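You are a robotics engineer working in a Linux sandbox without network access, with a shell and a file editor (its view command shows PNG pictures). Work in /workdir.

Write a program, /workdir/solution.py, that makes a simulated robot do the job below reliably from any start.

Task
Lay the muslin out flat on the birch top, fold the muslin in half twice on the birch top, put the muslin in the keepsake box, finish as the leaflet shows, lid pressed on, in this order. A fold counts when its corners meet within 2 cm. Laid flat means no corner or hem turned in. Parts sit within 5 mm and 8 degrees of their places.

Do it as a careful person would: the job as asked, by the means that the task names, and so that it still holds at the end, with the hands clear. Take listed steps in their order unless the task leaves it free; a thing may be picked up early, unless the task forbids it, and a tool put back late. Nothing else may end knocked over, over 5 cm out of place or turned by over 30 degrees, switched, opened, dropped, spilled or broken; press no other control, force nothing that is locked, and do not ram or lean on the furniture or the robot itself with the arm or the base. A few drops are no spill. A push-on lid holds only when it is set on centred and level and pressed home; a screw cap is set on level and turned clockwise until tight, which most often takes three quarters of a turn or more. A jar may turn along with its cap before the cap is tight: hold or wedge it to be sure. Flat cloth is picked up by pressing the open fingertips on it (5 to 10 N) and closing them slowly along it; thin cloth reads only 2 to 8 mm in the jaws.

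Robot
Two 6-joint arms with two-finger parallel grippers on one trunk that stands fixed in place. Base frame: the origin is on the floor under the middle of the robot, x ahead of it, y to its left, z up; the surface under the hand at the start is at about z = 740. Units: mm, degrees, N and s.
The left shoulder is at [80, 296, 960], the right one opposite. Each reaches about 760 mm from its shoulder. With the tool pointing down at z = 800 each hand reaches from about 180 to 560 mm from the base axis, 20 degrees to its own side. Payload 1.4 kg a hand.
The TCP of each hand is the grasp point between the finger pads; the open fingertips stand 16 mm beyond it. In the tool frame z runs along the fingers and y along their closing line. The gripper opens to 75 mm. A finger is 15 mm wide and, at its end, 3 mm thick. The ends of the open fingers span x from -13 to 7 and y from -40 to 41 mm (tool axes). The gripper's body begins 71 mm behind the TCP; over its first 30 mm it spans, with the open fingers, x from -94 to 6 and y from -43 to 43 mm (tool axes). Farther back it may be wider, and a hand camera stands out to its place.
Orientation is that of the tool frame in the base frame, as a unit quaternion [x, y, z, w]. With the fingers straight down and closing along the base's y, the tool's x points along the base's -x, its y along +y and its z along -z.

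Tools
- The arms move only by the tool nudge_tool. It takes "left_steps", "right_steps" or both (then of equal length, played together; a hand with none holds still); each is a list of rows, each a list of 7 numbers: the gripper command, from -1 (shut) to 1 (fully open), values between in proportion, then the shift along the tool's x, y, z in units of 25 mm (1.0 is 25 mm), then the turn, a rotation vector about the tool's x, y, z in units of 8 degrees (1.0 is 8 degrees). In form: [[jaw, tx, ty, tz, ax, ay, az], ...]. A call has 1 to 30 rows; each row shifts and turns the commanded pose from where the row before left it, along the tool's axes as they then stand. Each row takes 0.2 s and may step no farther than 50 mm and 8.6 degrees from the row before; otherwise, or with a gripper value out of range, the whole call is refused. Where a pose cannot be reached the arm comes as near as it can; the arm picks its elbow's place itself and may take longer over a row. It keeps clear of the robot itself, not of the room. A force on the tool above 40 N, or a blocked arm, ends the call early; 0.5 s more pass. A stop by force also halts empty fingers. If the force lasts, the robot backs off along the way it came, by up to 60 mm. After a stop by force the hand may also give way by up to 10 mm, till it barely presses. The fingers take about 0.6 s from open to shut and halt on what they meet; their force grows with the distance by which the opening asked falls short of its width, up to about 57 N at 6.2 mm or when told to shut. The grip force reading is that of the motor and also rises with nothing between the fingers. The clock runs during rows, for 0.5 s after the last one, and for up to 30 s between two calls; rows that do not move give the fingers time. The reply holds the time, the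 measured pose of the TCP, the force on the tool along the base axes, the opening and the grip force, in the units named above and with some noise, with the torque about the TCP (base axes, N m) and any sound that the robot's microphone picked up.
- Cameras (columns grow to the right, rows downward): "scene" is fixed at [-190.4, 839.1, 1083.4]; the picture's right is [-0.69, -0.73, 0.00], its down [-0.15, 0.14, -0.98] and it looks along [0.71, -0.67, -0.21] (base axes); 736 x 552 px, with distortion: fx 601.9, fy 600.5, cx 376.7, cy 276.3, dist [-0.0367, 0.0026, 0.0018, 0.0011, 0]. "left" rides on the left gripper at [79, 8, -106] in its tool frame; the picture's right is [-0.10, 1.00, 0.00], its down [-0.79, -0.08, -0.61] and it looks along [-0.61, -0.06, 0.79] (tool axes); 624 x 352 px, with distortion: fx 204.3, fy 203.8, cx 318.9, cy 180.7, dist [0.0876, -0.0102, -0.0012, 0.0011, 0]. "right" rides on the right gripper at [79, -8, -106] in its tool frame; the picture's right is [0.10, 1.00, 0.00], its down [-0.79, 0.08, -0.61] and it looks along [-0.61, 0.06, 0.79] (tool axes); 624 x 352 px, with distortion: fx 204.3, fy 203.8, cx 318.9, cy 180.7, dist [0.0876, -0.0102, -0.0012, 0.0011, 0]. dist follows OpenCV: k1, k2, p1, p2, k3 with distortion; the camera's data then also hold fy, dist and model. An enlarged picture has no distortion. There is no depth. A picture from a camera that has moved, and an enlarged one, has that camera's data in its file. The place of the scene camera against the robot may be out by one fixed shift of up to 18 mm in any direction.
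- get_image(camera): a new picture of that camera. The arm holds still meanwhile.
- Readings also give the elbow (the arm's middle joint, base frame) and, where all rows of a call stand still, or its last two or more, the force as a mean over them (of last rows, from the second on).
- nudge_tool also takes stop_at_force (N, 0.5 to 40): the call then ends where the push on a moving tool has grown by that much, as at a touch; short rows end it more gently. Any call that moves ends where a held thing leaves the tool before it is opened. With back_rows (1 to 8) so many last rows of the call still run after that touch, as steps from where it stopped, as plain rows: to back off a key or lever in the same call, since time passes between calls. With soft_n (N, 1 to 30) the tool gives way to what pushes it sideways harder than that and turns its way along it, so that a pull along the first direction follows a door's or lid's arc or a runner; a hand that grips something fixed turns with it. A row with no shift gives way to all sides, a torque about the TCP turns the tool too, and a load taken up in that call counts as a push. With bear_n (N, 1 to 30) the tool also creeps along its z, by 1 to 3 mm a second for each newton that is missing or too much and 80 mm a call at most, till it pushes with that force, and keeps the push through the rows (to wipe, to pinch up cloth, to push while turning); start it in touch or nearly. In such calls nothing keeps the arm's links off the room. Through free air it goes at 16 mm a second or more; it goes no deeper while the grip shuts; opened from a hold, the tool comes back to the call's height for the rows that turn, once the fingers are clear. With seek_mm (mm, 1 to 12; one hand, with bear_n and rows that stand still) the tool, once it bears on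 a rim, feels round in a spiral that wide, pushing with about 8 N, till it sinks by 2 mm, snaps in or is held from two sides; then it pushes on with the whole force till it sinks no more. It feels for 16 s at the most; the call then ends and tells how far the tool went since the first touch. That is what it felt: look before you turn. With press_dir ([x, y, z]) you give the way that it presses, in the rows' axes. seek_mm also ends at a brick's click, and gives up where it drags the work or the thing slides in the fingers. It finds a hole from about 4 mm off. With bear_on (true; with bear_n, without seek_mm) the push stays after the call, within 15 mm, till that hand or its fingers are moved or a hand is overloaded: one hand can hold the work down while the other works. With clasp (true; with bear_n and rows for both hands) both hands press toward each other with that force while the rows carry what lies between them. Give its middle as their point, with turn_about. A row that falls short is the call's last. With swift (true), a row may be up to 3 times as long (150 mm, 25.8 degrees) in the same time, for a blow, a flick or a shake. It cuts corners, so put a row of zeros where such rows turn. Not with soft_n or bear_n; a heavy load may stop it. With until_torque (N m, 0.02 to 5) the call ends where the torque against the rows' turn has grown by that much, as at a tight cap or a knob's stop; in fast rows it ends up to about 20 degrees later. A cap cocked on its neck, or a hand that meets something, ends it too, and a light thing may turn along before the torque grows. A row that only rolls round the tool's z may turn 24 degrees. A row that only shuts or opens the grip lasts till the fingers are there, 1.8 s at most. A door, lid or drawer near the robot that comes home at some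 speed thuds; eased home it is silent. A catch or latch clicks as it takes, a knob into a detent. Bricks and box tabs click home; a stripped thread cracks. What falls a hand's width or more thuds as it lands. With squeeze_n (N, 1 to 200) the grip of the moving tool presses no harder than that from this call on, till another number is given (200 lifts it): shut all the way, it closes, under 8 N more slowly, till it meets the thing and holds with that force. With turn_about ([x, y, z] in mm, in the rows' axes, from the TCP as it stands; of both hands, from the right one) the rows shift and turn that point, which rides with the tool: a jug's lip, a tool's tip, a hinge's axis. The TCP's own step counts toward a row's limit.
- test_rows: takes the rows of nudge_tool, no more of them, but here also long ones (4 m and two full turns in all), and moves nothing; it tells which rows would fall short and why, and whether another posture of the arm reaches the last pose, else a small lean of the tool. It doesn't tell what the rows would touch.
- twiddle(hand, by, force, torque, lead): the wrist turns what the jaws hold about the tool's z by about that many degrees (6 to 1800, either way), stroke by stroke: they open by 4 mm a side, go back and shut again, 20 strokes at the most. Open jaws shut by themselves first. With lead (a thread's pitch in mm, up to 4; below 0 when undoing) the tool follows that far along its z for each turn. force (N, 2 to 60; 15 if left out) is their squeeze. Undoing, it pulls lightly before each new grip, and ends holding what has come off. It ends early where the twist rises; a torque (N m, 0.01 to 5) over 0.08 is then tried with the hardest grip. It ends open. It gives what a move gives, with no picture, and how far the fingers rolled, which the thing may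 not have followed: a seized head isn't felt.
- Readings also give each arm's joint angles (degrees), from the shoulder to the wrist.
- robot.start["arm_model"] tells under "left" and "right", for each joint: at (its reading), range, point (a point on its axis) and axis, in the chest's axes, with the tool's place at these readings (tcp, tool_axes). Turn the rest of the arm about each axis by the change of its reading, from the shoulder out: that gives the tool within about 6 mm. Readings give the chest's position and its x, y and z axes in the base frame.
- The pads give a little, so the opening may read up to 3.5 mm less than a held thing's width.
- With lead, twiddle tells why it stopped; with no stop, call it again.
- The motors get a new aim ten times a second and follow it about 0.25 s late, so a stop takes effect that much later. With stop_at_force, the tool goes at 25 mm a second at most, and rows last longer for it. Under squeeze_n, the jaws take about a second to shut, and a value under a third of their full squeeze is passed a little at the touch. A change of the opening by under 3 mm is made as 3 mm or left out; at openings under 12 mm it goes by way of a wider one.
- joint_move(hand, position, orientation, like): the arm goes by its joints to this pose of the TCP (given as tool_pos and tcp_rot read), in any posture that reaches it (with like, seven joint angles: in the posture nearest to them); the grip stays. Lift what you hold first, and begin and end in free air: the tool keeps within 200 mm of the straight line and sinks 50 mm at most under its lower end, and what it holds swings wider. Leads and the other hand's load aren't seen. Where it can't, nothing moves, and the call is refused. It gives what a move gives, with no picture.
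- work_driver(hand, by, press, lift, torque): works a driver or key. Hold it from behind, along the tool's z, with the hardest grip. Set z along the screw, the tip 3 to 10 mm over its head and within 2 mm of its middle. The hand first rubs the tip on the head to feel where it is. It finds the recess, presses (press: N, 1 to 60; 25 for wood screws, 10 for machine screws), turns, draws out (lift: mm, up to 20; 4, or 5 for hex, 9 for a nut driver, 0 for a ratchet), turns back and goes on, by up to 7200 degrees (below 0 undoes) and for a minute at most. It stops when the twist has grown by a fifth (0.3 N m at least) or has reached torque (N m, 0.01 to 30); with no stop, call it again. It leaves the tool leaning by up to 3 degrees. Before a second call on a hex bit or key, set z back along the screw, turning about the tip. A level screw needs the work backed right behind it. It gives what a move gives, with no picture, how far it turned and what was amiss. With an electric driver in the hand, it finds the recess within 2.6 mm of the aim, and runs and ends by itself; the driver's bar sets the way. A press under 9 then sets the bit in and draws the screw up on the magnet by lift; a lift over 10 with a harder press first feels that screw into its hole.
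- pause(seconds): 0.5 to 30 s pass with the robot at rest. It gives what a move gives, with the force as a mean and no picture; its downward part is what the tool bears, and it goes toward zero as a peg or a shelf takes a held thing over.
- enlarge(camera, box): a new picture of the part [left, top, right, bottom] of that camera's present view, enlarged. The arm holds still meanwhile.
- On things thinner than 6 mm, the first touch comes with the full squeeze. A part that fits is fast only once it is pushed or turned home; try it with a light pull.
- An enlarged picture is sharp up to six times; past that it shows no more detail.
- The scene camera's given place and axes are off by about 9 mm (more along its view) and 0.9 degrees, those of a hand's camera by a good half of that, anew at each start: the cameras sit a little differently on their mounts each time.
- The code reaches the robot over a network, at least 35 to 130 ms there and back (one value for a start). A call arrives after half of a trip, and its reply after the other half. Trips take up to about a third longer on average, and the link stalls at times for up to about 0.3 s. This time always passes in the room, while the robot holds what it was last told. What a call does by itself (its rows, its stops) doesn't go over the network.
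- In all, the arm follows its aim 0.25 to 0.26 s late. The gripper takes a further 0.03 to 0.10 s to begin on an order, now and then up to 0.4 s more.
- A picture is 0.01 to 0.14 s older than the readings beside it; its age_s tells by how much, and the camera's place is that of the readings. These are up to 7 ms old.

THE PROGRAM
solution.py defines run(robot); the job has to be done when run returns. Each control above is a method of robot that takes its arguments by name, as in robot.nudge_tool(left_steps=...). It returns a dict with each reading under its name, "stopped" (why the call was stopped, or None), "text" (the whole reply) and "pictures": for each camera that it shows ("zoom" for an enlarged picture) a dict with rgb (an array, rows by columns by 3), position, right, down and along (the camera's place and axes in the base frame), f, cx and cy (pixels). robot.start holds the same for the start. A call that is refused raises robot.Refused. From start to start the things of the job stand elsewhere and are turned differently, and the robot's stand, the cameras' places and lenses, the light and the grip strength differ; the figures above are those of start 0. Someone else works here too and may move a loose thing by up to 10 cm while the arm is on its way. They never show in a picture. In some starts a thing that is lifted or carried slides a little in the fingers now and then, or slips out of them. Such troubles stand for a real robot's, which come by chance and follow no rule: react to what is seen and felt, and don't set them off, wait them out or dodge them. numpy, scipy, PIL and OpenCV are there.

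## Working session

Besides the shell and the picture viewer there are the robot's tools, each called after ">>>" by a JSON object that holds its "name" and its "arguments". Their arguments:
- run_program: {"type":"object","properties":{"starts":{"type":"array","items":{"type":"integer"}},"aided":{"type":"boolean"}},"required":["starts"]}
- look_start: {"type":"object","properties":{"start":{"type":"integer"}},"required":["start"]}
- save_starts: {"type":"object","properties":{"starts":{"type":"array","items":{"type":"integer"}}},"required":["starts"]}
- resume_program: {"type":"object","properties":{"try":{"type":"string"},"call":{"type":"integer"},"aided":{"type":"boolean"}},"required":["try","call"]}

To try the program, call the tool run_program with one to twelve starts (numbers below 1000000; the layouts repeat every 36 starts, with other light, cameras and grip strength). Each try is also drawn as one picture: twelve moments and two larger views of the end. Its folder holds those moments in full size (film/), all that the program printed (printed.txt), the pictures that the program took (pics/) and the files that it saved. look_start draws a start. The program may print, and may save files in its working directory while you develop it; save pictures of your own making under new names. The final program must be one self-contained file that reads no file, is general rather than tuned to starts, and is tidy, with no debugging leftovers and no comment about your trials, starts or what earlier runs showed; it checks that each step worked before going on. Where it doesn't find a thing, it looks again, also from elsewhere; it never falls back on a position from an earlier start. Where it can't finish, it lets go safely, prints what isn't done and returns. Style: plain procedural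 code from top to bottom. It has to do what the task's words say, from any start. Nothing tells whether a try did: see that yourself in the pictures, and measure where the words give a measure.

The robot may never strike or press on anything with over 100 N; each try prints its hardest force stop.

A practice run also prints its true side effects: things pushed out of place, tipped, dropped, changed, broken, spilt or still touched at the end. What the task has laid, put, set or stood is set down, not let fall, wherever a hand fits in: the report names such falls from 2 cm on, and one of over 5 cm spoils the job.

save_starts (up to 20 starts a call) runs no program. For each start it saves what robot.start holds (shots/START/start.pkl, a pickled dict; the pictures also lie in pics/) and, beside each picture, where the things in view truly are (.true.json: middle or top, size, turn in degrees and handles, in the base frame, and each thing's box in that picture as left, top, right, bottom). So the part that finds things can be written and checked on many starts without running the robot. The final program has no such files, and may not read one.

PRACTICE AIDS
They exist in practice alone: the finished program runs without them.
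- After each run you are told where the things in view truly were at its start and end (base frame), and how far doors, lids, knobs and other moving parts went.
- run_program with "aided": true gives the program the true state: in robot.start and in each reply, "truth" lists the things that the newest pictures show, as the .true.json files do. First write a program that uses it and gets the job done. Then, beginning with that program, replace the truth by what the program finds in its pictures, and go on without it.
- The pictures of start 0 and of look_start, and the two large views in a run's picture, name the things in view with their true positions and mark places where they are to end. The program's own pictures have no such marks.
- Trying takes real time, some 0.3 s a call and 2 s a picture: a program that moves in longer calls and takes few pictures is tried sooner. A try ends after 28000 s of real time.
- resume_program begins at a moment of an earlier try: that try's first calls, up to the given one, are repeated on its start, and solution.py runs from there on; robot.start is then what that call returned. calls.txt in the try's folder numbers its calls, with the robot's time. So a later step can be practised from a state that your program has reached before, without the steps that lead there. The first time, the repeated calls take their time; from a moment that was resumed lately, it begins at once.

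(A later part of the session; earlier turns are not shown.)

```bash
cd /workdir; cat src/p1_arm.py src/p2_see.py
```

```text
"""Lay out and fold the muslin, pack the keepsake box as the leaflet shows, and press its lid on.

Lengths are in mm and angles in degrees, in the base frame. A pose is (position, rotation matrix).
"""
import cv2
import numpy as np
from scipy.ndimage import map_coordinates
from scipy.spatial.transform import Rotation
from scipy.stats import theilslopes

HANDS = ('left', 'right')
SIDE = {'left': 1, 'right': -1}
X, Y, Z = np.eye(3)
TABLE = 740.
FINGERTIP = 16.
JOINT_RANGE = np.array([[-140, 140], [-88, 118], [16, 175], [-88, 88], [-88, 88], [-118, 118.]])
HAND_HULL = np.array([[79, 0, -106], [-94, -43, -71], [-94, 43, -71], [6, -43, -71], [6, 43, -71.]])
TRUNK_FRONT, TRUNK_TOP, TRUNK_SIDE = 190., 895., 505.

STATE = {}                                          # the robot and its newest readings
AIM = {}                                            # each hand's commanded pose, as the motors read
JAW = {}                                            # each hand's commanded opening
ERROR = {hand: np.zeros(15) for hand in HANDS}      # joint offsets, camera shift and turn, shoulder shift
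THINGS = {}                                         # the pose in which each thing was last seen


# ---------------------------------------------------------------- geometry

def turn(vector):
    return cv2.Rodrigues(np.radians(np.asarray(vector, float)))[0]


def turn_vector(rotation):
    return Rotation.from_matrix(rotation).as_rotvec(degrees=True)


def unit(vector):
    return vector / np.linalg.norm(vector)


def distance(a, b):
    return np.linalg.norm(np.asarray(a)[..., :2] - np.asarray(b)[..., :2], axis=-1)


def bearing(vector):
    return np.degrees(np.arctan2(vector[1], vector[0]))


def heading(yaw):
    return turn(yaw * Z)[:, 0]


def wrap(angle, period=360):
    return (angle + period / 2) % period - period / 2


def at_height(point, z):
    return np.array([point[0], point[1], z], float)


def placed(points, pose):
    return np.asarray(points) @ pose[1].T + pose[0]


def downward(yaw=0., pitch=0., roll=0.):
    """A tool that points down, faces along yaw, and has its fingertips swung forward by pitch."""
    return turn(yaw * Z) @ turn(-pitch * Y) @ turn(roll * X) @ np.diag([-1., 1., -1.])


# ---------------------------------------------------------------- kinematics

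def shoulder(hand):
    return np.array([60., 300. * SIDE[hand], 960.])


def azimuth(hand, point):
    return bearing(np.asarray(point)[:2] - shoulder(hand)[:2])


def tool_pose(hand, q):
    rotation = turn(q[0] * Z)
    position = shoulder(hand) + rotation @ [20, 0, 0]
    for angle, link in zip(q[1:4], ([0, 0, 264.2], [-59.8, 0, 245], [0, 0, 73.8])):
        rotation = rotation @ turn(angle * Y)
        position = position + rotation @ link
    rotation = rotation @ turn(q[4] * X) @ turn(q[5] * Z)
    return position + rotation @ [44.1, 0, 166.6], rotation


def joints(hand, pose):
    """The joint angles for a pose; beyond the arm's length, those of the stretched arm."""
    position, rotation = pose
    wrist = position - rotation @ [44.1, 0, 166.6] - shoulder(hand)
    swing = bearing(wrist)
    local = turn(-swing * Z) @ rotation
    side = np.degrees(np.arcsin(-local[1, 2]))
    pitch = np.degrees(np.arctan2(local[0, 2], local[2, 2])) % 360
    roll = bearing((turn(-side * X) @ turn(-pitch * Y) @ local)[:, 0])
    out = np.hypot(*wrist[:2]) - 20 - 73.8 * np.sin(np.radians(pitch))
    up = wrist[2] - 73.8 * np.cos(np.radians(pitch))
    bend = np.arccos(np.clip((out ** 2 + up ** 2 - 264.2 ** 2 - 252.2 ** 2) / (2 * 264.2 * 252.2), -1, 1))
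    upper = np.degrees(np.arctan2(out, up) - np.arctan2(252.2 * np.sin(bend), 264.2 + 252.2 * np.cos(bend)))
    elbow = np.degrees(bend) + 13.72
    return np.array([swing, upper, elbow, pitch - upper - elbow, side, roll])


def slack(q, error):
    """How far the joints truly stand from their readings: fixed offsets and the elbow's sag."""
    return error[:6] + [0, 0, .55 * np.sin(np.radians(q[1] + q[2] - 14)), 0, 0, 0]


def true_pose(hand, q, error=None):
    error = ERROR[hand] if error is None else error
    position, rotation = tool_pose(hand, q + slack(q, error))
    return position + error[12:], rotation


def read_joints(hand, pose):
    q = joints(hand, (pose[0] - ERROR[hand][12:], pose[1]))
    return q - slack(q, ERROR[hand])


def reachable(hand, pose, margin=3.):
    q, hull = read_joints(hand, pose), placed(HAND_HULL, pose)
    return bool(np.all(q > JOINT_RANGE[:, 0] + margin) and np.all(q < JOINT_RANGE[:, 1] - margin) and q[2] > 35
                and np.all((hull[:, 0] > TRUNK_FRONT + margin) | (hull[:, 2] > TRUNK_TOP) | (abs(hull[:, 1]) > TRUNK_SIDE)))


def leaning(hand, position, rotation):
    """That pose, leant as little as the arm needs to reach it, and drawn toward its resting pose if that is not enough."""
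    for part in np.arange(0, 1, .05):
        point, axes = between((np.asarray(position, float), rotation), rest_pose(hand), part)
        for lean in sorted(range(-24, 70, 2), key=abs):
            pose = point, turn(lean * heading(azimuth(hand, point) - 90)) @ axes
            if reachable(hand, pose):
                return pose
    return rest_pose(hand)


def pitched(hand, ends, yaw, least=0):
    """The pose with the fingers' ends at that point, closing level, and pitched as little as the arm needs."""
    for pitch in range(least, 50, 2):
        rotation = downward(yaw, pitch)
        pose = ends - rotation @ [0, 0, FINGERTIP], rotation
        if reachable(hand, pose, 5) and reachable(hand, (pose[0] + 25 * Z, rotation), 2):
            return pose
    return None


def raised(hand, pose, height):
    return leaning(hand, pose[0] + height * Z, pose[1])


# ---------------------------------------------------------------- motion

def reading(hand):
    reply = STATE['reply']
    return np.array(reply[hand + '_tool_pos'], float), Rotation.from_quat(reply[hand + '_tcp_rot']).as_matrix()


def where(hand):
    return true_pose(hand, joints(hand, reading(hand)))


def aimed(hand):
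    return true_pose(hand, joints(hand, AIM[hand]))


def opening(hand):
    return STATE['reply'][hand + '_gripper_width']


def step_count(a, b, step, spin=None):
    angle = np.linalg.norm(turn_vector(a[1].T @ b[1]))
    return max(1, int(np.ceil(max(np.linalg.norm(b[0] - a[0]) / step, angle / (spin or min(7.5, step / 4 + 2))))))


def between(a, b, part):
    return a[0] + (b[0] - a[0]) * part, a[1] @ turn(turn_vector(a[1].T @ b[1]) * part)


def route(hand, a, b, step=40., count=None):
    """Poses along the straight line from a to b; by way of the joints where that is out of reach."""
    count = count or step_count(a, b, step)
    path = [between(a, b, (i + 1) / count) for i in range(count)]
    if all(reachable(hand, pose, .5) for pose in path[:-1]):
        return path
    first, last = read_joints(hand, a), read_joints(hand, b)
    while True:
        path = [true_pose(hand, first + (last - first) * (i + 1) / count) for i in range(count)]
        if all(step_count(u, v, step) == 1 for u, v in zip([a] + path, path)):
            return path
        count += 1


def rows_for(paths, jaw):
    """The rows that take the hands along their paths; long steps are split, and AIM and JAW follow."""
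    rows = {hand: [] for hand in paths}
    JAW.update({} if jaw is None else dict.fromkeys(paths, float(jaw)))
    for i in range(max(len(path) for path in paths.values())):
        legs = {hand: (AIM[hand], tool_pose(hand, read_joints(hand, path[min(i, len(path) - 1)])))
                for hand, path in paths.items()}
        count = max(step_count(*leg, 48, 8.3) for leg in legs.values())
        for hand, leg in legs.items():
            for part in np.arange(1, count + 1) / count:
                (position, rotation), AIM[hand] = AIM[hand], between(*leg, part)
                step = np.r_[rotation.T @ (AIM[hand][0] - position) / 25, turn_vector(rotation.T @ AIM[hand][1]) / 8]
                rows[hand].append([JAW[hand] / 37.5 - 1] + np.round(step, 6).tolist())
    return rows


def send(rows, **options):
    """Has the hands run their rows, and listens for the lid. False if they were stopped on the way."""
    reply = STATE['reply'] = STATE['robot'].nudge_tool(**{hand + '_steps': rows[hand] for hand in rows}, **options)
    STATE['snapped'] = 'pop' not in reply['text'] and ('snap' in reply['text'] or STATE.get('snapped'))
    if not reply['stopped'] and 'as far as' not in reply['text']:
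        return True
    for hand in rows:
        AIM[hand] = reading(hand)
        if not reply['stopped']:
            renew_aim(hand)
    return False


def play(paths, jaw=None, rest=0, **options):
    """Runs the hands along paths of true poses. False if they were stopped on the way."""
    rows = rows_for({hand: path + path[-1:] * rest for hand, path in paths.items()}, jaw)
    return all(send({hand: rows[hand][first:first + 30] for hand in rows}, **options)
               for first in range(0, max(map(len, rows.values())), 30))


def renew_aim(hand):
    """Gives the robot the hand's aim outright, after rows that it could not follow to their end."""
    try:
        STATE['reply'] = STATE['robot'].joint_move(hand=hand, position=AIM[hand][0].tolist(),
                                                   orientation=Rotation.from_matrix(AIM[hand][1]).as_quat().tolist())
    except STATE['robot'].Refused:
        pass


def move(hand, *poses, step=40., jaw=None, rest=0, **options):
    path = [aimed(hand)]
    for pose in poses:
        path += route(hand, path[-1], pose, step)
    return play({hand: path[1:]}, jaw, rest, **options)


def shift(hand, offset, **options):
    position, rotation = aimed(hand)
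    return move(hand, leaning(hand, position + offset, rotation), **options)


def move_both(poses, step=40., jaw=None, rest=0, count=None, **options):
    count = count or max(step_count(aimed(hand), pose, step) for hand, pose in poses.items())
    paths = {hand: route(hand, aimed(hand), pose, step, count) for hand, pose in poses.items()}
    return play(paths, jaw, rest, **options)


def corrected(hand, pose, gain=.85):
    """The hand's aim, moved on by what the hand still lacks of that pose."""
    (position, rotation), aim = where(hand), aimed(hand)
    return aim[0] + gain * (pose[0] - position), turn(gain * turn_vector(pose[1] @ rotation.T)) @ aim[1]


def home_in(poses, tolerance=2.5, rounds=3):
    for _ in range(rounds):
        off = {hand: pose for hand, pose in poses.items() if np.linalg.norm(pose[0] - where(hand)[0]) > tolerance}
        if not off:
            return
        move_both({hand: corrected(hand, pose) for hand, pose in off.items()}, step=15)


def grip(hands, width):
    """Sets the fingers to that opening, with the arms at rest."""
    JAW.update(dict.fromkeys(hands, float(width)))
    send({hand: [[width / 37.5 - 1, 0, 0, 0, 0, 0, 0]] for hand in hands})


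def rest_pose(hand):
    return np.array([280., 300. * SIDE[hand], 980.]), downward()


def park(hand, **options):
    move(hand, leaning(hand, *rest_pose(hand)), **options)


# ---------------------------------------------------------------- pictures

BALANCE = {}                                        # colour gains that give the wood one hue in both cameras
MOUNT = {}                                          # each camera's given pose in its tool's axes


def balance_colours(hand, rgb):
    pixels = cv2.blur(rgb.astype(np.float32), (3, 3)).reshape(-1, 3) + 4
    red, blue = np.log(pixels[:, 0] / pixels[:, 1]), np.log(pixels[:, 2] / pixels[:, 1])
    warm = (pixels[:, 0] > 70) & (red > .1) & (blue < -.2)
    warm &= blue < np.median(blue[warm])
    gains = np.exp([.17 - np.median(red[warm]), 0, -.33 - np.median(blue[warm])])
    BALANCE[hand] = (gains / np.median(pixels[warm, 1])).astype(np.float32)


def as_view(hand, shot):
    position, rotation = reading(hand)
    axes = np.array([shot['right'], shot['down'], shot['along']]).T
    return {'hand': hand, 'rgb': shot['rgb'] * BALANCE[hand], 'joints': joints(hand, reading(hand)),
            'mount': (rotation.T @ (shot['position'] - position), rotation.T @ axes),
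            'focal': np.array([shot['f'], shot.get('fy', shot['f'])]), 'centre': np.array([shot['cx'], shot['cy']]),
            'dist': np.array(shot.get('dist', np.zeros(5)), float)}


def picture(hand):
    return as_view(hand, STATE['robot'].get_image(camera=hand)['pictures'][hand])


def camera(view, error=None, play_in_joints=0):
    error = ERROR[view['hand']] if error is None else error
    position, rotation = true_pose(view['hand'], view['joints'] + play_in_joints, error)
    return position + rotation @ (view['mount'][0] + error[6:9]), rotation @ view['mount'][1] @ turn(error[9:12])


def project(view, points, eye=None):
    """Where points show in the picture; far outside it for those that the lens does not take in."""
    position, rotation = eye or camera(view)
    local = (points - position) @ rotation
    u, v = np.moveaxis(local[..., :2] / np.maximum(local[..., 2:], 1e-3), -1, 0)
    k1, k2, p1, p2, k3 = view['dist']
    r = np.minimum(u * u + v * v, 6)
    gain = 1 + r * (k1 + r * (k2 + r * k3))
    bent = [u * gain + 2 * p1 * u * v + p2 * (r + 2 * u * u), v * gain + p1 * (r + 2 * v * v) + 2 * p2 * u * v]
    return np.stack(bent, -1) * view['focal'] + view['centre']


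def sample(image, pixels, outside=0.):
    return map_coordinates(image, [pixels[..., 1], pixels[..., 0]], order=1, cval=outside, output=float)


def colour(view, name):
    """A map of the picture that is positive where it shows that colour."""
    if name not in view:
        r, g, b = np.moveaxis(cv2.GaussianBlur(view['rgb'], (0, 0), .7) + .03, -1, 0)
        red, blue = np.log(r / g), np.log(b / g)
        view[name] = {
            'dark': lambda: .36 - np.maximum(np.maximum(r, g), b),
            'blue': lambda: np.minimum(blue - red - .12, blue + .02),
            'green': lambda: np.minimum(-red - .04, .04 - blue),
            'red': lambda: red - blue / 2 - .62,
            'pink': lambda: np.minimum(red - .28, blue + .08),
            'wood': lambda: np.minimum(np.minimum(red - .03, .4 - red), -blue - .14),
            'white': lambda: .16 - np.hypot(red - .01, blue + .05),
            'grey': lambda: .2 - np.hypot(red + .05, blue - .02),
        }[name]()
        if name != 'dark':
            view[name] = np.minimum(view[name], .1 - colour(view, 'dark'))
    return view[name]


def ground(middle, size, z, step):
    """A level grid of points about middle; its rows go along x and its columns along y."""
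    spans = [middle[i] + np.arange(-size[i] / 2, size[i] / 2 + step / 2, step) for i in range(2)]
    xs, ys = np.meshgrid(*spans, indexing='ij')
    return np.dstack([xs, ys, np.full_like(xs, z)])


# ---------------------------------------------------------------- fitting shapes to outlines

def cuboid(size, spacing=6.):
    """Points on a cuboid's edges, each with the edge's direction and the normals of its two faces."""
    low, high = np.array([[-size[0] / 2, -size[1] / 2, 0], [size[0] / 2, size[1] / 2, size[2]]])
    axes, edges = np.eye(3), []
    for along, a, b in ((0, 1, 2), (1, 0, 2), (2, 0, 1)):
        for sign_a, sign_b in ((-1, -1), (-1, 1), (1, -1), (1, 1)):
            corner = np.where(axes[a] * sign_a + axes[b] * sign_b > 0, high, low)
            for run in np.arange(spacing / 2, size[along] - 1, spacing):
                edges.append([corner + axes[along] * run, axes[along], axes[a] * sign_a, axes[b] * sign_b])
    return np.array(edges)


def top_edges(edges):
    """Those edges of an upright shape that run round its top, made to count from every side."""
    top = edges[edges[:, 3, 2] + edges[:, 2, 2] > .5]
    return np.stack([top[:, 0], top[:, 1], 0 * top[:, 1] + Z, (top[:, 2] + top[:, 3] - Z) / 10 - Z], 1)


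SIZE = {'box': (208, 208, 70), 'lid': (216, 216, 20), 'tray': (56, 199, 20), 'tin': (41, 41, 25), 'brick': (45, 25, 24)}
SYMMETRY = {'box': 90, 'lid': 90, 'tray': 180, 'tin': 15, 'brick': 180}
COLOUR = {'box': 'blue', 'lid': 'blue', 'tray': 'white', 'tin': 'grey', 'brick': 'red'}
EDGES = {'box': cuboid(SIZE['box']), 'lid': cuboid(SIZE['lid']), 'brick': cuboid((44, 24, 23.5), 2.),
         'tray': top_edges(cuboid(SIZE['tray'], 3.)),
         'tin': top_edges(np.array([[20.1 * heading(a) + 25 * Z, heading(a + 90), heading(a), Z] for a in range(0, 360, 6)]))}
CONTRASTS = {                                       # other colours, and a mix of channels that falls toward them
    'blue': [(('wood', 'white'), (-1, 0, 1))],
    'white': [(('wood', 'white'), (0, 0, 1)), (('blue', 'green'), (1, 0, 0))],
    'grey': [(('wood',), (-1, 0, 1)), (('white', 'blue', 'green'), (1, 0, 0))],
    'red': [(('wood', 'white', 'blue', 'green'), (1, -1, 0))]}


def outline(view, edges, pose, eye):
    """Those edge points that bound the shape in this view: the points, their pixels and outward normals."""
    points = placed(edges[:, 0], pose)
    along, face_a, face_b = (edges[:, i] @ pose[1].T for i in (1, 2, 3))
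    pixels = project(view, points, eye)
    keep = np.sum((eye[0] - points) * face_a, 1) * np.sum((eye[0] - points) * face_b, 1) < 0
    keep &= np.all((pixels > 4) & (pixels < np.array(view['rgb'].shape[1::-1]) - 5), 1)
    points, pixels = points[keep], pixels[keep]
    normals = (project(view, points + along[keep], eye) - pixels)[:, ::-1] * [1, -1]
    outward = project(view, points + (face_a + face_b)[keep], eye) - pixels
    normals *= (np.sign(np.sum(normals * outward, 1)) / np.linalg.norm(normals, axis=1))[:, None]
    return edges[keep, 0], pixels, normals


def borders(view, expected, inner, outer, weights, reach):
    """Moves each outline point along its normal to where the inner colour meets an outer one."""
    points, pixels, normals = expected
    offsets = np.arange(-reach - 2.5, reach + 2.6, .5)
    line = pixels[:, None] + offsets[:, None] * normals[:, None]
    level = sample(view['rgb'] @ np.float32(weights), line)
    fall = level[:, 3:-7] - level[:, 7:-3]
    beyond = np.max([sample(colour(view, name), line) for name in outer], 0)
    valid = (sample(colour(view, inner), line)[:, :-10] > 0) & (beyond[:, 10:] > 0) & (fall > .05)
    offsets, rows = offsets[5:-5], np.arange(len(points))[:, None]
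    best = np.argmax(fall * valid * (1 - .4 * abs(offsets) / reach), 1)[:, None]
    near = np.clip(best + np.arange(-2, 3), 0, len(offsets) - 1)
    share = np.maximum(fall[rows, near] - fall[rows, best] / 2, 1e-9)
    found = pixels + normals * (np.sum(offsets[near] * share, 1) / share.sum(1))[:, None]
    keep = valid[rows, best].ravel()
    return points[keep], found[keep], normals[keep]


def seen_borders(view, name, pose, eye, reach):
    sunk = name == 'brick' and over('box', pose[0]) and 25 < pose[0][2] - TABLE < 50
    expected = outline(view, EDGES[name][EDGES[name][:, 0, 2] >= 18 * sunk], pose, eye)
    found = [borders(view, expected, COLOUR[name], *contrast, reach) for contrast in CONTRASTS[COLOUR[name]]]
    return [np.concatenate(part) for part in zip(*found)]


def gaps(view, seen, pose, eye):
    points, pixels, normals = seen
    return np.sum((project(view, placed(points, pose), eye) - pixels) * normals, 1)


def improve(misfit, x, scale):
    """One least-squares step. misfit gives gaps, of which the wide ones count less, and doubts in units of one."""
    gap, doubt = misfit(x)
    errors = np.r_[gap, doubt]
    slopes = np.array([np.concatenate(misfit(x + nudge)) - errors for nudge in np.eye(len(x)) * 1e-3]) / 1e-3
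    weights = np.r_[.3 / (scale ** 2 + gap ** 2), np.ones(len(doubt))]
    return x - np.linalg.solve((slopes * weights) @ slopes.T, slopes @ (weights * errors))


def nudged(pose, change):
    return pose[0] + change[:3], turn(change[3:6]) @ pose[1]


# ---------------------------------------------------------------- calibration

CALIBRATION_POSES = {                               # x, y, z, yaw, pitch, roll
    'left': [(290, 340, 990, -60, 30, 0), (290, 200, 1020, -80, -10, 20), (310, 280, 890, -80, 0, 30),
             (310, 120, 890, -60, 10, 30), (290, -30, 960, 20, -15, -10), (300, 70, 890, 40, -10, -30),
             (310, 340, 920, 70, -20, -30)],
    'right': [(290, -170, 890, -60, -20, 20), (300, 10, 890, -30, 0, -10), (320, 0, 950, 0, 10, 0),
              (380, -10, 960, 30, 10, 10), (300, -90, 900, 70, 30, -20), (260, -270, 970, 80, 20, 0),
              (290, -300, 900, 30, 20, 20)]}
BACKLASH = [.2, .08, .08, .15, .15, .15]
FINGER_ENDS = np.array([[5.3, -39.8, FINGERTIP], [5.3, 39.8, FINGERTIP]])


def square_matches(view, grid, step):
    """For each yaw and place on the grid, how well a blue square of the lid's size fits the view there."""
    pixels = project(view, grid)
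    evidence = np.float32(sample(colour(view, 'blue'), pixels) > 0) - (sample(colour(view, 'wood'), pixels) > 0)
    local = ground((0, 0), (360, 360), 0, step)
    matches = []
    for yaw in range(0, 90, 5):
        size = np.max(abs(local @ turn(yaw * Z)), -1)
        pattern = np.float32(size < 108) - 1.5 * np.float32((size > 112) & (size < 135))
        matches.append(cv2.filter2D(evidence, -1, pattern / np.sum(size < 108), borderType=cv2.BORDER_CONSTANT))
    return np.array(matches)


def rough_squares(views):
    """Rough poses of the two blue squares on the table: the box, which stands to the left, and the lid."""
    grid = ground((380, 0), (560, 1160), TABLE + 40, 8.)
    matches = np.array([square_matches(view, grid, 8.) for view in views])
    total, poses = np.maximum(matches.max(1), 0).sum(0), []
    for _ in range(2):
        middle = grid.reshape(-1, 3)[total.argmax()]
        yaw = 5. * np.maximum(matches[:, :, distance(grid, middle) < 50].max(2), 0).sum(0).argmax()
        poses.append((at_height(middle, TABLE), turn(wrap(yaw, 90) * Z)))
        total[distance(grid, middle) < 210] = 0
    return sorted(poses, key=lambda pose: -pose[0][1])


def finger_ends(views):
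    """The pixels of the open fingers' ends, which stand still while the background changes."""
    zoom = 4
    level = np.percentile([view['rgb'][..., 0] for view in views], 70, axis=0).astype(np.float32)
    level = cv2.resize(level, None, fx=zoom, fy=zoom, interpolation=cv2.INTER_CUBIC)
    ends = []
    for guess in project(views[0], FINGER_ENDS, views[0]['mount']):
        left, top = ((guess - 30) * zoom).astype(int)
        window = level[top:top + 60 * zoom, left:left + 60 * zoom]
        dark = np.uint8(window < (np.percentile(window, 3) + np.percentile(window, 65)) / 2)
        _, labels, stats, _ = cv2.connectedComponentsWithStats(dark)
        rows, columns = np.nonzero(labels == 1 + stats[1:, 4].argmax())
        ends.append([columns[rows <= rows.min() + zoom].mean() + left, rows.min() + top])
    return (np.array(ends) + .5) / zoom - .5


def fit_arms(views):
    """Finds both arms' errors, and the poses of box and lid, that explain all views. Gives the worst view's gap."""
    rough = rough_squares(views)
    own = {hand: [view for view in views if view['hand'] == hand] for hand in HANDS}
    ends = {hand: finger_ends(own[hand]) for hand in HANDS}
    arm = [.7, .7, 1, 2.5, 2.5, 2.5, 6, 6, 6, .4, .4, .4, 15, 6, 4]
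    spread = np.r_[arm, arm, [50, 50, .7, .01, .01, 15], [50, 50, 6, 2, 2, 15], BACKLASH * len(views)]
    x = np.zeros(len(spread))

    def unpack(x):
        errors = {'left': x[:15], 'right': x[15:30]}
        eyes = [camera(view, errors[view['hand']], play) for view, play in zip(views, x[42:].reshape(-1, 6))]
        return errors, [nudged(rough[0], x[30:36]), nudged(rough[1], x[36:42])], eyes

    def arm_doubts(hand, error):
        """The fingers' ends show where they are, and the readings are right within millimetres at rest."""
        view, q = own[hand][0], joints(hand, rest_pose(hand))
        eye = view['mount'][0] + error[6:9], view['mount'][1] @ turn(error[9:12])
        return np.r_[(project(view, FINGER_ENDS, eye) - ends[hand]).ravel() / .6,
                     (true_pose(hand, q, error)[0] - tool_pose(hand, q)[0]) / 4]

    def view_gaps(x):
        _, poses, eyes = unpack(x)
        return [np.concatenate([gaps(view, part, pose, eye) for part, pose in zip(both, poses)])
                for view, both, eye in zip(views, seen, eyes)]

    def misfit(x):
        return np.concatenate(view_gaps(x)), np.r_[x / spread, arm_doubts('left', x[:15]), arm_doubts('right', x[15:30])]

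    for reach in (40, 30, 22, 15, 9, 5, 3, 3):
        _, poses, eyes = unpack(x)
        seen = [[seen_borders(view, name, pose, eye, reach) for name, pose in zip(('box', 'lid'), poses)]
                for view, eye in zip(views, eyes)]
        x = improve(misfit, x, reach / 5)
    errors, (THINGS['box'], THINGS['lid']), _ = unpack(x)
    ERROR.update(errors)
    return max(np.median(abs(gap)) if len(gap) > 15 else np.inf for gap in view_gaps(x))


def calibrate():
    for _ in range(3):
        views = []
        for hand in HANDS:
            ERROR[hand] = np.zeros(15)
            park(hand, jaw=75)
        for hand in HANDS:
            for pose in CALIBRATION_POSES[hand]:
                move(hand, (np.array(pose[:3], float), downward(*pose[3:])), rest=2)
                views.append(picture(hand))
            park(hand)
        if fit_arms(views) < .5:
            return
    raise RuntimeError('the box and its lid were not found')


def begin(robot):
    STATE.update(robot=robot, reply=robot.start)
    for hand in HANDS:
        AIM[hand], JAW[hand] = reading(hand), 75.
        balance_colours(hand, robot.start['pictures'][hand]['rgb'])
        MOUNT[hand] = as_view(hand, robot.start['pictures'][hand])['mount']
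```

```bash
cd /workdir; cat src/p3_cloth.py
```

```text
# ---------------------------------------------------------------- room for the hands

MUSLIN = 271.
HAND_BODY = np.array([[-44, 0, z] + 50 * heading(a) for a in range(0, 360, 30) for z in (-71, -120, -166)]
                     + [[x, y, z] for x in (55, 100) for y in (-28, 28) for z in (-95, -125)])
FINGER_PROFILE = [(6, -70), (6, 16), (-5, 16), (-39, -24), (-55, -35), (-94, -46)]
FINGER = np.vstack([np.linspace([a[0], 0, a[1]], [b[0], 0, b[1]], 9) for a, b in zip(FINGER_PROFILE, FINGER_PROFILE[1:])])
BLOCKS = [('box', (101 * x, 101 * y, 35), (4 + 100 * abs(y), 4 + 100 * abs(x), 35)) for x, y in ((1, 0), (-1, 0), (0, 1), (0, -1))]
BLOCKS += [(name, (0, 0, SIZE[name][2] / 2), np.divide(SIZE[name], 2)) for name in ('lid', 'tray', 'tin', 'brick')]


def clear(pose, width=56, margin=10, taken=None):
    """Whether a hand in that pose stays off the wall, the leaflets and all things but the one to be taken."""
    points = placed(np.vstack([HAND_BODY, FINGER + (width / 2 + 2) * Y, FINGER - (width / 2 + 2) * Y]), pose)
    ahead, left, up = (points - STATE['home'][0]).T
    if np.any((left < margin - 812 + 34 * (up > 170)) | (ahead > 265 + up / 2)):
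        return False
    return not any(np.all(abs((points - THINGS[name][0]) @ THINGS[name][1] - middle) < np.add(half, margin), 1).any()
                   for name, middle, half in BLOCKS if name != taken and name in THINGS)


def apart(poses):
    left, right = (placed(np.vstack([HAND_BODY, [[0, -30, FINGERTIP], [0, 30, FINGERTIP]]]), poses[hand]) for hand in HANDS)
    return np.linalg.norm(left[:, None] - right, axis=-1).min() > 45


def lane(forward=0., left=0., z=TABLE):
    """A point of the free lane between box and lid, measured from the middle of its near end."""
    return at_height(STATE['lane'] + [forward, left, 0], z)


# ---------------------------------------------------------------- seeing the muslin

def muslin_outline(views, middle):
    """Points 2 mm apart round the part of the table that some view shows green and none shows bare."""
    grid = ground(middle, (640, 840), TABLE + 2, 1.5)
    pixels = [project(view, grid) for view in views]
    green, wood = (np.any([sample(colour(view, name), at) > 0 for view, at in zip(views, pixels)], 0)
                   for name in ('green', 'wood'))
    mask = cv2.morphologyEx(np.uint8(green & ~wood), cv2.MORPH_OPEN, np.ones((3, 3), np.uint8))
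    contours = cv2.findContours(mask, cv2.RETR_EXTERNAL, cv2.CHAIN_APPROX_NONE)[0]
    if not contours or max(map(cv2.contourArea, contours)) < 1500:
        return None
    cells = max(contours, key=cv2.contourArea)[:, 0]
    points = grid[cells[:, 1], cells[:, 0], :2]
    points = (points + np.roll(points, 1, 0) + np.roll(points, -1, 0)) / 3
    run = np.r_[0, np.cumsum(distance(points[1:], points[:-1]))]
    along = np.arange(0, run[-1], 2)
    return np.stack([np.interp(along, run, points[:, 0]), np.interp(along, run, points[:, 1]), 0 * along + TABLE], 1)


def see_muslin():
    for height, aside in ((1020, 150), (1100, 260)):
        move_both({hand: leaning(hand, lane(120, aside * SIDE[hand], height), downward(-80 * SIDE[hand], 12))
                   for hand in HANDS}, jaw=75, rest=2)
        views = [picture(hand) for hand in HANDS]
        edge = muslin_outline(views, lane(120))
        if edge is not None:
            grid = ground(lane(300), (200, 500), TABLE + 5, 5.)
            pink = np.any([sample(colour(view, 'pink'), project(view, grid)) > 0 for view in views], 0)
            STATE['shirt'] = grid[cv2.erode(np.uint8(pink), np.ones((2, 2), np.uint8)) > 0]
            return views, edge
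    raise RuntimeError('the muslin is not to be seen')


def spread(edge):
    """The share of the muslin's area that its outline covers."""
    return cv2.contourArea(np.float32(edge[:, :2])) / MUSLIN ** 2


def tips(views, edge):
    """The outline's tips: place, way inward, and doubt that it is a free corner, which is sharp and unshaded."""
    def angles(steps):
        a, b = ((np.roll(edge, s, 0) - edge)[:, :2] @ [1, 1j] for s in (steps, -steps))
        return np.degrees(np.angle(a / b)) % 360, np.angle(a / abs(a) + b / abs(b), deg=True)

    (wide, inward), (fine, _) = angles(15), angles(5)
    if np.mean(wide) > 180:
        wide, fine = 360 - wide, 360 - fine
    sharpest = np.min([np.roll(wide + fine, s) for s in range(-12, 13)], 0)
    grid = ground(edge.mean(0), (460, 460), TABLE + 2, 2.)
    mask = cv2.fillPoly(np.zeros(grid.shape[:2], np.uint8), [np.int32((edge - grid[0, 0])[:, 1::-1] / 2 + .5)], 1)
    inside = grid[cv2.erode(mask, np.ones((5, 5), np.uint8)) > 0]
    levels = [sample(view['rgb'][..., 1], project(view, inside)) for view in views]
    light = np.min([level / (np.percentile(level, 70) + .01) for level in levels], 0)
    found = []
    for i in np.nonzero((wide + fine == sharpest) & (wide < 140))[0]:
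        shade = 1 - np.percentile(np.r_[light[distance(inside, edge[i]) < 40], 1], 5)
        doubt = max(wide[i] - 95, 0) / 20 + max(fine[i] - 120, 0) / 30 + 3 * np.clip(shade - .1, 0, .5)
        found.append((edge[i], heading(inward[i]), doubt))
    return found


def rectangle(edge, about=0.):
    """The pose, with a yaw near that given, and the length and width of the rectangle that encloses the outline."""
    middle, size, yaw = cv2.minAreaRect(np.float32(edge[:, :2]))
    size = np.array(size if abs(wrap(yaw - about, 180)) < 45 else size[::-1])
    return (at_height(middle, TABLE), turn((about + wrap(yaw - about, 90)) * Z)), size


def corners(edge, about=0.):
    """Where the outline's four sides would meet: place, way inward, and how far the outline falls short of it."""
    pose, size = rectangle(edge, about)
    local, sides, found = ((edge - pose[0]) @ pose[1])[:, :2], {}, {}
    for axis in (0, 1):
        for sign in (-1, 1):
            points = local[(sign * local[:, axis] > size[axis] / 4) & (abs(local[:, 1 - axis]) < size[1 - axis] * .4)]
            line = cv2.fitLine(np.float32(points), cv2.DIST_L1, 0, .01, .01).ravel()
            sides[axis, sign] = np.cross([*line[2:], 1], [*(line[2:] + line[:2]), 1])
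    for end in (-1, 1):
        for hand in HANDS:
            meeting = np.cross(sides[0, end], sides[1, SIDE[hand]])
            point, inward = placed([*meeting[:2] / meeting[2], 0], pose), -unit(pose[1] @ [end, SIDE[hand], 0])
            found[end, hand] = point, inward, np.min((edge - point) @ inward)
    return found


def is_square(edge):
    size = rectangle(edge)[1]
    return spread(edge) > .85 and size.min() > MUSLIN - 20 and size.max() < MUSLIN + 25


# ---------------------------------------------------------------- handling the muslin

LAY = [(70, 296), (45, 294), (22, 290), (8, 284), (0, 278), (0, 274), (0, 272), (0, 272), (0, 272), (25, 265),
       (50, 258), (78, 249), (106, 236), (135, 217), (163, 192), (191, 162), (219, 131), (247, 99), (275, 68)]
LEAN = 30.
SCOOP = 1.4
LOOKS = 30
UNCURL = [(3, 20, 15), (15, 42, 35), (32, 60, 58), (50, 75, 75), (32, 58, 60), (16, 38, 45), (2, 18, 40)]
FIRST_FOLD = [(0, 151), (12, 143), (30, 137), (50, 131), (70, 124), (90, 115), (110, 103),
              (130, 88), (150, 69), (170, 47), (186, 27)]


def pinch_pose(hand, spot, yaw, pitch, roll=0):
    rotation = downward(yaw, pitch, roll)
    pose = spot - rotation @ [np.clip(pitch, -5, 5), 0, FINGERTIP], rotation
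    fits = reachable(hand, pose, 5) and reachable(hand, (pose[0] + 25 * Z, rotation), 2) and clear(pose)
    return pose if fits and np.all(distance(STATE['shirt'], spot) > 45) else None


def corner_pinch(hand, tip, yaw, pitch, depth):
    """The pose in which one finger lands inside that tip and the other, a little lower, beyond its edge."""
    point, inward = tip[:2]
    side = np.sign(heading(yaw + 90) @ inward)
    return pinch_pose(hand, point + 20 * inward + (depth - 14) * side * heading(yaw + 90), yaw, pitch, SCOOP * side)


def facing_poses(pose_for, axis=90.):
    """Of the poses that pose_for(hand, yaw, pitch) offers, those in which the hands best face each other."""
    options = {}
    for hand in HANDS:
        tries = [(2 * splay ** 2 + pitch ** 2, pose_for(hand, axis - 90 - 88 * SIDE[hand] + splay, pitch))
                 for splay in (-45, -30, -15, 0, 15, 30, 45) for pitch in range(8, 45, 6)]
        options[hand] = [option for option in tries if option[1]]
    pairs = [(a + b, {'left': left, 'right': right}) for a, left in options['left'] for b, right in options['right']]
    return next((poses for _, poses in sorted(pairs, key=lambda pair: pair[0]) if apart(poses)), None)


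def pair_poses(ends, depth):
    return facing_poses(lambda hand, yaw, pitch: corner_pinch(hand, ends[hand], yaw, pitch, depth),
                        bearing(ends['left'][0] - ends['right'][0]))


def single_pose(hand, spot, inward, scoop=0):
    """The most upright pose with the fingers' ends at that spot, closing about along inward; scoop dips the outer one."""
    tries = [(splay, pitch, flip) for splay in (0, -15, 15, -30, 30) for pitch in range(-16, 41, 8) for flip in (-90, 90)]
    for splay, pitch, flip in sorted(tries, key=lambda option: 9 * option[0] ** 2 + option[1] ** 2):
        yaw = bearing(inward) + flip + splay
        pose = abs(wrap(yaw - azimuth(hand, spot))) < 100 and pinch_pose(hand, spot, yaw, pitch, -scoop * flip / 90)
        if pose:
            return pose
    return None


def holding(hand):
    return JAW[hand] == 0 and opening(hand) > .5


def lift(hands, height, **options):
    return move_both({hand: raised(hand, aimed(hand), height) for hand in hands}, **options)


def press_down(poses):
    """Lowers the hands onto the table at these poses, and keeps them true to them until they press on it."""
    heights = []
    while len(heights) < 4 or len(heights) < 11 and np.any(np.subtract(heights[-4], heights[-1]) > 2):
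        aims = {}
        for hand, pose in poses.items():
            position, rotation = corrected(hand, pose)
            aims[hand] = at_height(position, max(aimed(hand)[0][2] - 9, where(hand)[0][2] - 16)), rotation
        move_both(aims, step=6)
        heights.append([where(hand)[0][2] for hand in poses])


def close_on_cloth(hands, top_only):
    """Shuts the fingers in their smallest steps, which gathers all layers, or in one, which gathers the top one."""
    steps = [0] if top_only else [*np.linspace(38, 12, 9)[1:], 0]
    JAW.update(dict.fromkeys(hands, 0.))
    send({hand: [[step / 37.5 - 1, 0, 0, 0, 0, 0, 0] for step in steps] for hand in hands})


def pinch(poses, top_only=False):
    """Presses the open fingertips on the cloth and closes them along it. True if every hand holds some."""
    near = {hand: (position + 14 * Z, rotation) for hand, (position, rotation) in poses.items()}
    move_both({hand: raised(hand, pose, 100) for hand, pose in poses.items()}, jaw=38)
    if move_both(near, step=25):
        home_in(near, 2, 2)
        aims = {hand: aimed(hand) for hand in poses}
        press_down(poses)
        close_on_cloth(poses, top_only)
        move_both(aims, step=12)
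    if all(map(holding, poses)):
        return True
    grip(poses, 45)
    lift(poses, 110, step=30)
    return False


def let_go(hands, away):
    """Opens the fingers a little and draws them off the cloth that way and up."""
    grip(hands, 30)
    paths = {}
    for hand in hands:
        position, rotation = aimed(hand)
        paths[hand] = [leaning(hand, position + run * away + rise * Z, rotation)
                       for run, rise in ((8, 6), (16, 14), (22, 26), (25, 45), (25, 75), (25, 110))]
    play(paths)


def abreast(middle, half, lean=0., axis=90.):
    """Poses of the hands facing each other across middle, with the fingers leant forward as far as they can be."""
    poses, least = {}, int(np.clip((120 - half) * .55, 8, 42))
    for hand in HANDS:
        point, yaw = middle + SIDE[hand] * half * heading(axis), axis - 90 - 85 * SIDE[hand]
        tries = ((point, turn(-angle * heading(axis)) @ downward(yaw, pitch)) for angle in np.linspace(lean, 0, 12)
                 for pitch in range(least, least + (23 if point[2] < 800 and not lean else 1), 2))
        poses[hand] = (next((pose for pose in tries if reachable(hand, pose, 5)), None)
                       or leaning(hand, point, downward(yaw, least)))
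    return poses


def glide(poses, **options):
    return play({hand: [pair[hand] for pair in poses] for hand in HANDS}, **options)


def span():
    return distance(where('left')[0], where('right')[0])


def hang(tension):
    """Lifts the muslin and draws the hands apart until it is taut between them. Gives half of their distance."""
    lift(HANDS, 45)
    first = {hand: aimed(hand) for hand in HANDS}
    start, axis = (first['left'][0] + first['right'][0]) / 2, bearing(first['left'][0] - first['right'][0])
    half, end, poses = min(span() / 2, 120), lane(215, 0, TABLE + 292), []
    last = abreast(end, half)
    for part in np.linspace(0, 1, 11)[1:]:
        middle = at_height(start + part * (end - start), start[2] + part ** .6 * (end[2] - start[2]))
        poses.append({hand: leaning(hand, middle + SIDE[hand] * half * heading(axis + part * (90 - axis)),
                                    between(first[hand], last[hand], part)[1]) for hand in HANDS})
    glide(poses, rest=1)
    lag = min(2 * half - span(), 0)
    while half < 136 and 2 * half - span() < tension + lag and all(map(holding, HANDS)):
        half += 5
        move_both(abreast(end, half))
    return span() / 2


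def lay(half):
    """Lets the hanging muslin down while the hands draw it toward the robot, so that its lower hem trails."""
    glide([abreast(lane(335 - run, 0, TABLE + z), half, LEAN * np.clip((run - 100) / 120, 0, 1)) for run, z in LAY])
    poses = abreast(lane(39, 0, TABLE + 44), half - 4, LEAN)
    move_both(poses, step=15)
    home_in(poses, 4, 1)
    let_go(HANDS, -X)


def corner_pairs(views, edge):
    """Pairs of tips, each with the doubt that they are neighbouring corners, and the way from the muslin to them."""
    found = tips(views, edge)
    for left, right in ((a, b) for a in found for b in found if a[0][1] > b[0][1] and 70 < distance(a[0], b[0]) < 300):
        normal = np.cross(unit(left[0] - right[0]), Z)
        across = (edge - left[0]) @ normal
        doubt = left[2] + right[2] + min(across.max(), -across.min()) / 30 + min(abs(distance(left[0], right[0]) - 262) / 35, 2.5)
        yield doubt, {'left': left, 'right': right}, bearing(-np.sign(across.mean()) * normal)


def drop_in_lane(hand):
    """Carries what one hand holds of the muslin over the lane and lets it down there."""
    rotation = downward(-40 * SIDE[hand])
    lift([hand], 150)
    move(hand, *(leaning(hand, lane(x, y * SIDE[hand], z), rotation)
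                 for x, y, z in ((200, 0, 1080), (220, -30, 1020), (160, 20, 900), (60, 70, 790))), step=30)
    let_go([hand], 0 * X)


def nearer_hand(point):
    """The hand on that point's side of the lane; the other one is moved out of its way."""
    hand = HANDS[int(point[1] < lane()[1])]
    park(HANDS[hand == 'left'])
    return hand


def fetch_muslin(views, edge, dice, depth):
    """Takes the muslin by one tip and brings it into the lane."""
    for point, inward, _ in sorted(tips(views, edge), key=lambda tip: tip[2] + distance(tip[0], lane(130)) / 100 + dice()):
        hand = nearer_hand(point)
        pose = single_pose(hand, point + (8 + depth) * inward, inward, SCOOP)
        if pose:
            return pinch({hand: pose}, True) and drop_in_lane(hand)
    raise RuntimeError('the muslin lies out of reach')


def shake_out(edge, poses, top_only=False):
    """Hangs the muslin between the hands and lays it down again. True if both hands kept their hold."""
    if not pinch(poses, top_only):
        return False
    half = hang(8 if is_square(edge) else 12)
    held = [hand for hand in HANDS if holding(hand)]
    if len(held) == 2:
        lay(half)
    elif held:
        park(HANDS[held[0] == 'left'], jaw=75)
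        drop_in_lane(held[0])
    return len(held) == 2


def leant_out(hand, ends, rotation, inward, lean):
    """The pose with the fingers' ends there, leant against inward by that angle or as far as the arm allows."""
    tries = (turn(angle * np.cross(inward, Z)) @ rotation for angle in np.linspace(lean, 0, 20))
    poses = [(ends - axes @ [0, 0, FINGERTIP], axes) for axes in tries]
    return next((pose for pose in poses if reachable(hand, pose, 4)), None) or leaning(hand, *poses[-1])


def uncurl(hand, spot, inward):
    """Takes a near corner by its faces, if it stands up at that spot, and bends it back until it lies flat."""
    pose = pinch_pose(hand, spot, bearing(inward) + 90 * SIDE[hand], -6, -7 * SIDE[hand])
    if not pose:
        return
    near = pose[0] + 16 * Z, pose[1]
    if move(hand, raised(hand, pose, 70), near, jaw=66, step=30):
        home_in({hand: near}, 2, 2)
        press_down({hand: pose})
        shift(hand, 9 * Z, step=9); closeup(hand, 45)
        grip([hand], 0); closeup(hand, 45); note_uncurl(hand, spot, inward)
    if holding(hand):
        start = at_height(placed(FINGERTIP * Z, where(hand)), TABLE)
        poses = [leant_out(hand, start + run * inward + z * Z, pose[1], inward, lean) for run, z, lean in UNCURL]
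        move(hand, *poses[:4], step=18, rest=2); closeup(hand, 90)
        move(hand, *poses[4:], step=18)
        home_in({hand: poses[-1]}, 3, 1)
        let_go([hand], -inward)
    else:
        lift([hand], 90, jaw=45)


def in_lane(edge):
    middle, rotation = rectangle(edge)[0]
    return np.all(abs(middle - lane(160)) < [45, 35, 1]) and abs(bearing(rotation[:, 0])) < 16


def open_further(views, edge, stuck, first, dice):
    """Shakes the muslin out by its likeliest pair of corners. The longer it has been stuck, the more else is tried."""
    depth, near_cost = 6 + 20 * (stuck % 4 == 2 and spread(edge) < .5), 1.5 if first or stuck else 2.5
    options = sorted(corner_pairs(views, edge), key=lambda pair: pair[0] + abs(wrap(pair[2], 180)) / 90
                     + near_cost * (abs(pair[2]) > 125) + dice() * min(stuck / 2, 3))
    for doubt, ends, side in options if stuck < 7 else []:
        poses = abs(wrap(side, 180)) < 85 and pair_poses(ends, depth)
        if poses:
            return shake_out(edge, poses, stuck % 2 == 1)
        if stuck and doubt < 3 and spread(edge) > .5 and 45 < abs(side) < 125:
            park('right')
            if drag_muslin(rectangle(edge)[0][0], lane(140), -np.clip(side, -80, 80)):
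                return False
    return fetch_muslin(views, edge, dice, depth)


def flatten(stuck=0):
    """Works on the muslin until it lies flat in the lane, and gives its outline then."""
    dice, best, uncurled = np.random.default_rng(stuck).random, 0, False
    for attempt in range(LOOKS):
        views, edge = see_muslin()
        gained = spread(edge) > best + .04 or stuck == 7
        stuck, best = (stuck * (attempt == 0), spread(edge)) if gained else (stuck + 1, best - .03)
        poses = None
        if is_square(edge):
            found = corners(edge)
            if not uncurled and any(found[-1, hand][2] > 4 for hand in HANDS):
                for hand in HANDS:
                    point, inward, gap = found[-1, hand]
                    if gap > 4:
                        uncurl(hand, point + gap * inward, inward)
                uncurled = True
                continue
            gaps = [gap for _, _, gap in found.values()]
            if max(gaps) < 6.5 + attempt * .25 and spread(edge) > .965 - attempt * .001 and in_lane(edge):
                return edge
            poses = pair_poses({hand: (point + max(gap - 6, 0) * inward, inward)
                                for hand in HANDS for point, inward, gap in [found[1, hand]]}, 8)
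            stuck, best = 0, 0
        if shake_out(edge, poses) if poses else open_further(views, edge, stuck, attempt < 2, dice):
            uncurled = False
    raise RuntimeError('the muslin does not lie flat')


def fold_once(edge):
    """Lifts the muslin by its middle line, so that it hangs double, and lays it down. True if the hands kept hold."""
    found = corners(edge)
    spots = {hand: (found[-1, hand][0] + found[1, hand][0]) / 2 for hand in HANDS}
    across = unit(spots['left'] - spots['right'])
    poses = facing_poses(lambda hand, yaw, pitch: pinch_pose(hand, spots[hand] - 14 * SIDE[hand] * across, yaw, pitch),
                         bearing(across))
    if not poses or not pinch(poses):
        return False
    half, middle = span() / 2 + 3, (spots['left'] + spots['right']) / 2
    move_both(abreast(middle + 60 * Z, half, 0, bearing(across)), step=25)
    glide([abreast(middle + part * (lane(230) - middle) + z * Z, half, part * LEAN, 90 + (1 - part) * (bearing(across) - 90))
           for part, z in ((0, 100), (.1, 135), (.4, 160), (.7, 165), (1, 165))], rest=2); muslin('fold hangs'); say('   hands', ends_at('left'), ends_at('right'), where('left')[1][:, 2])
    glide([abreast(lane(230 - run, 0, TABLE + z), half, LEAN) for run, z in FIRST_FOLD])
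    held = all(map(holding, HANDS))
    let_go(HANDS, -X)
    return held
```

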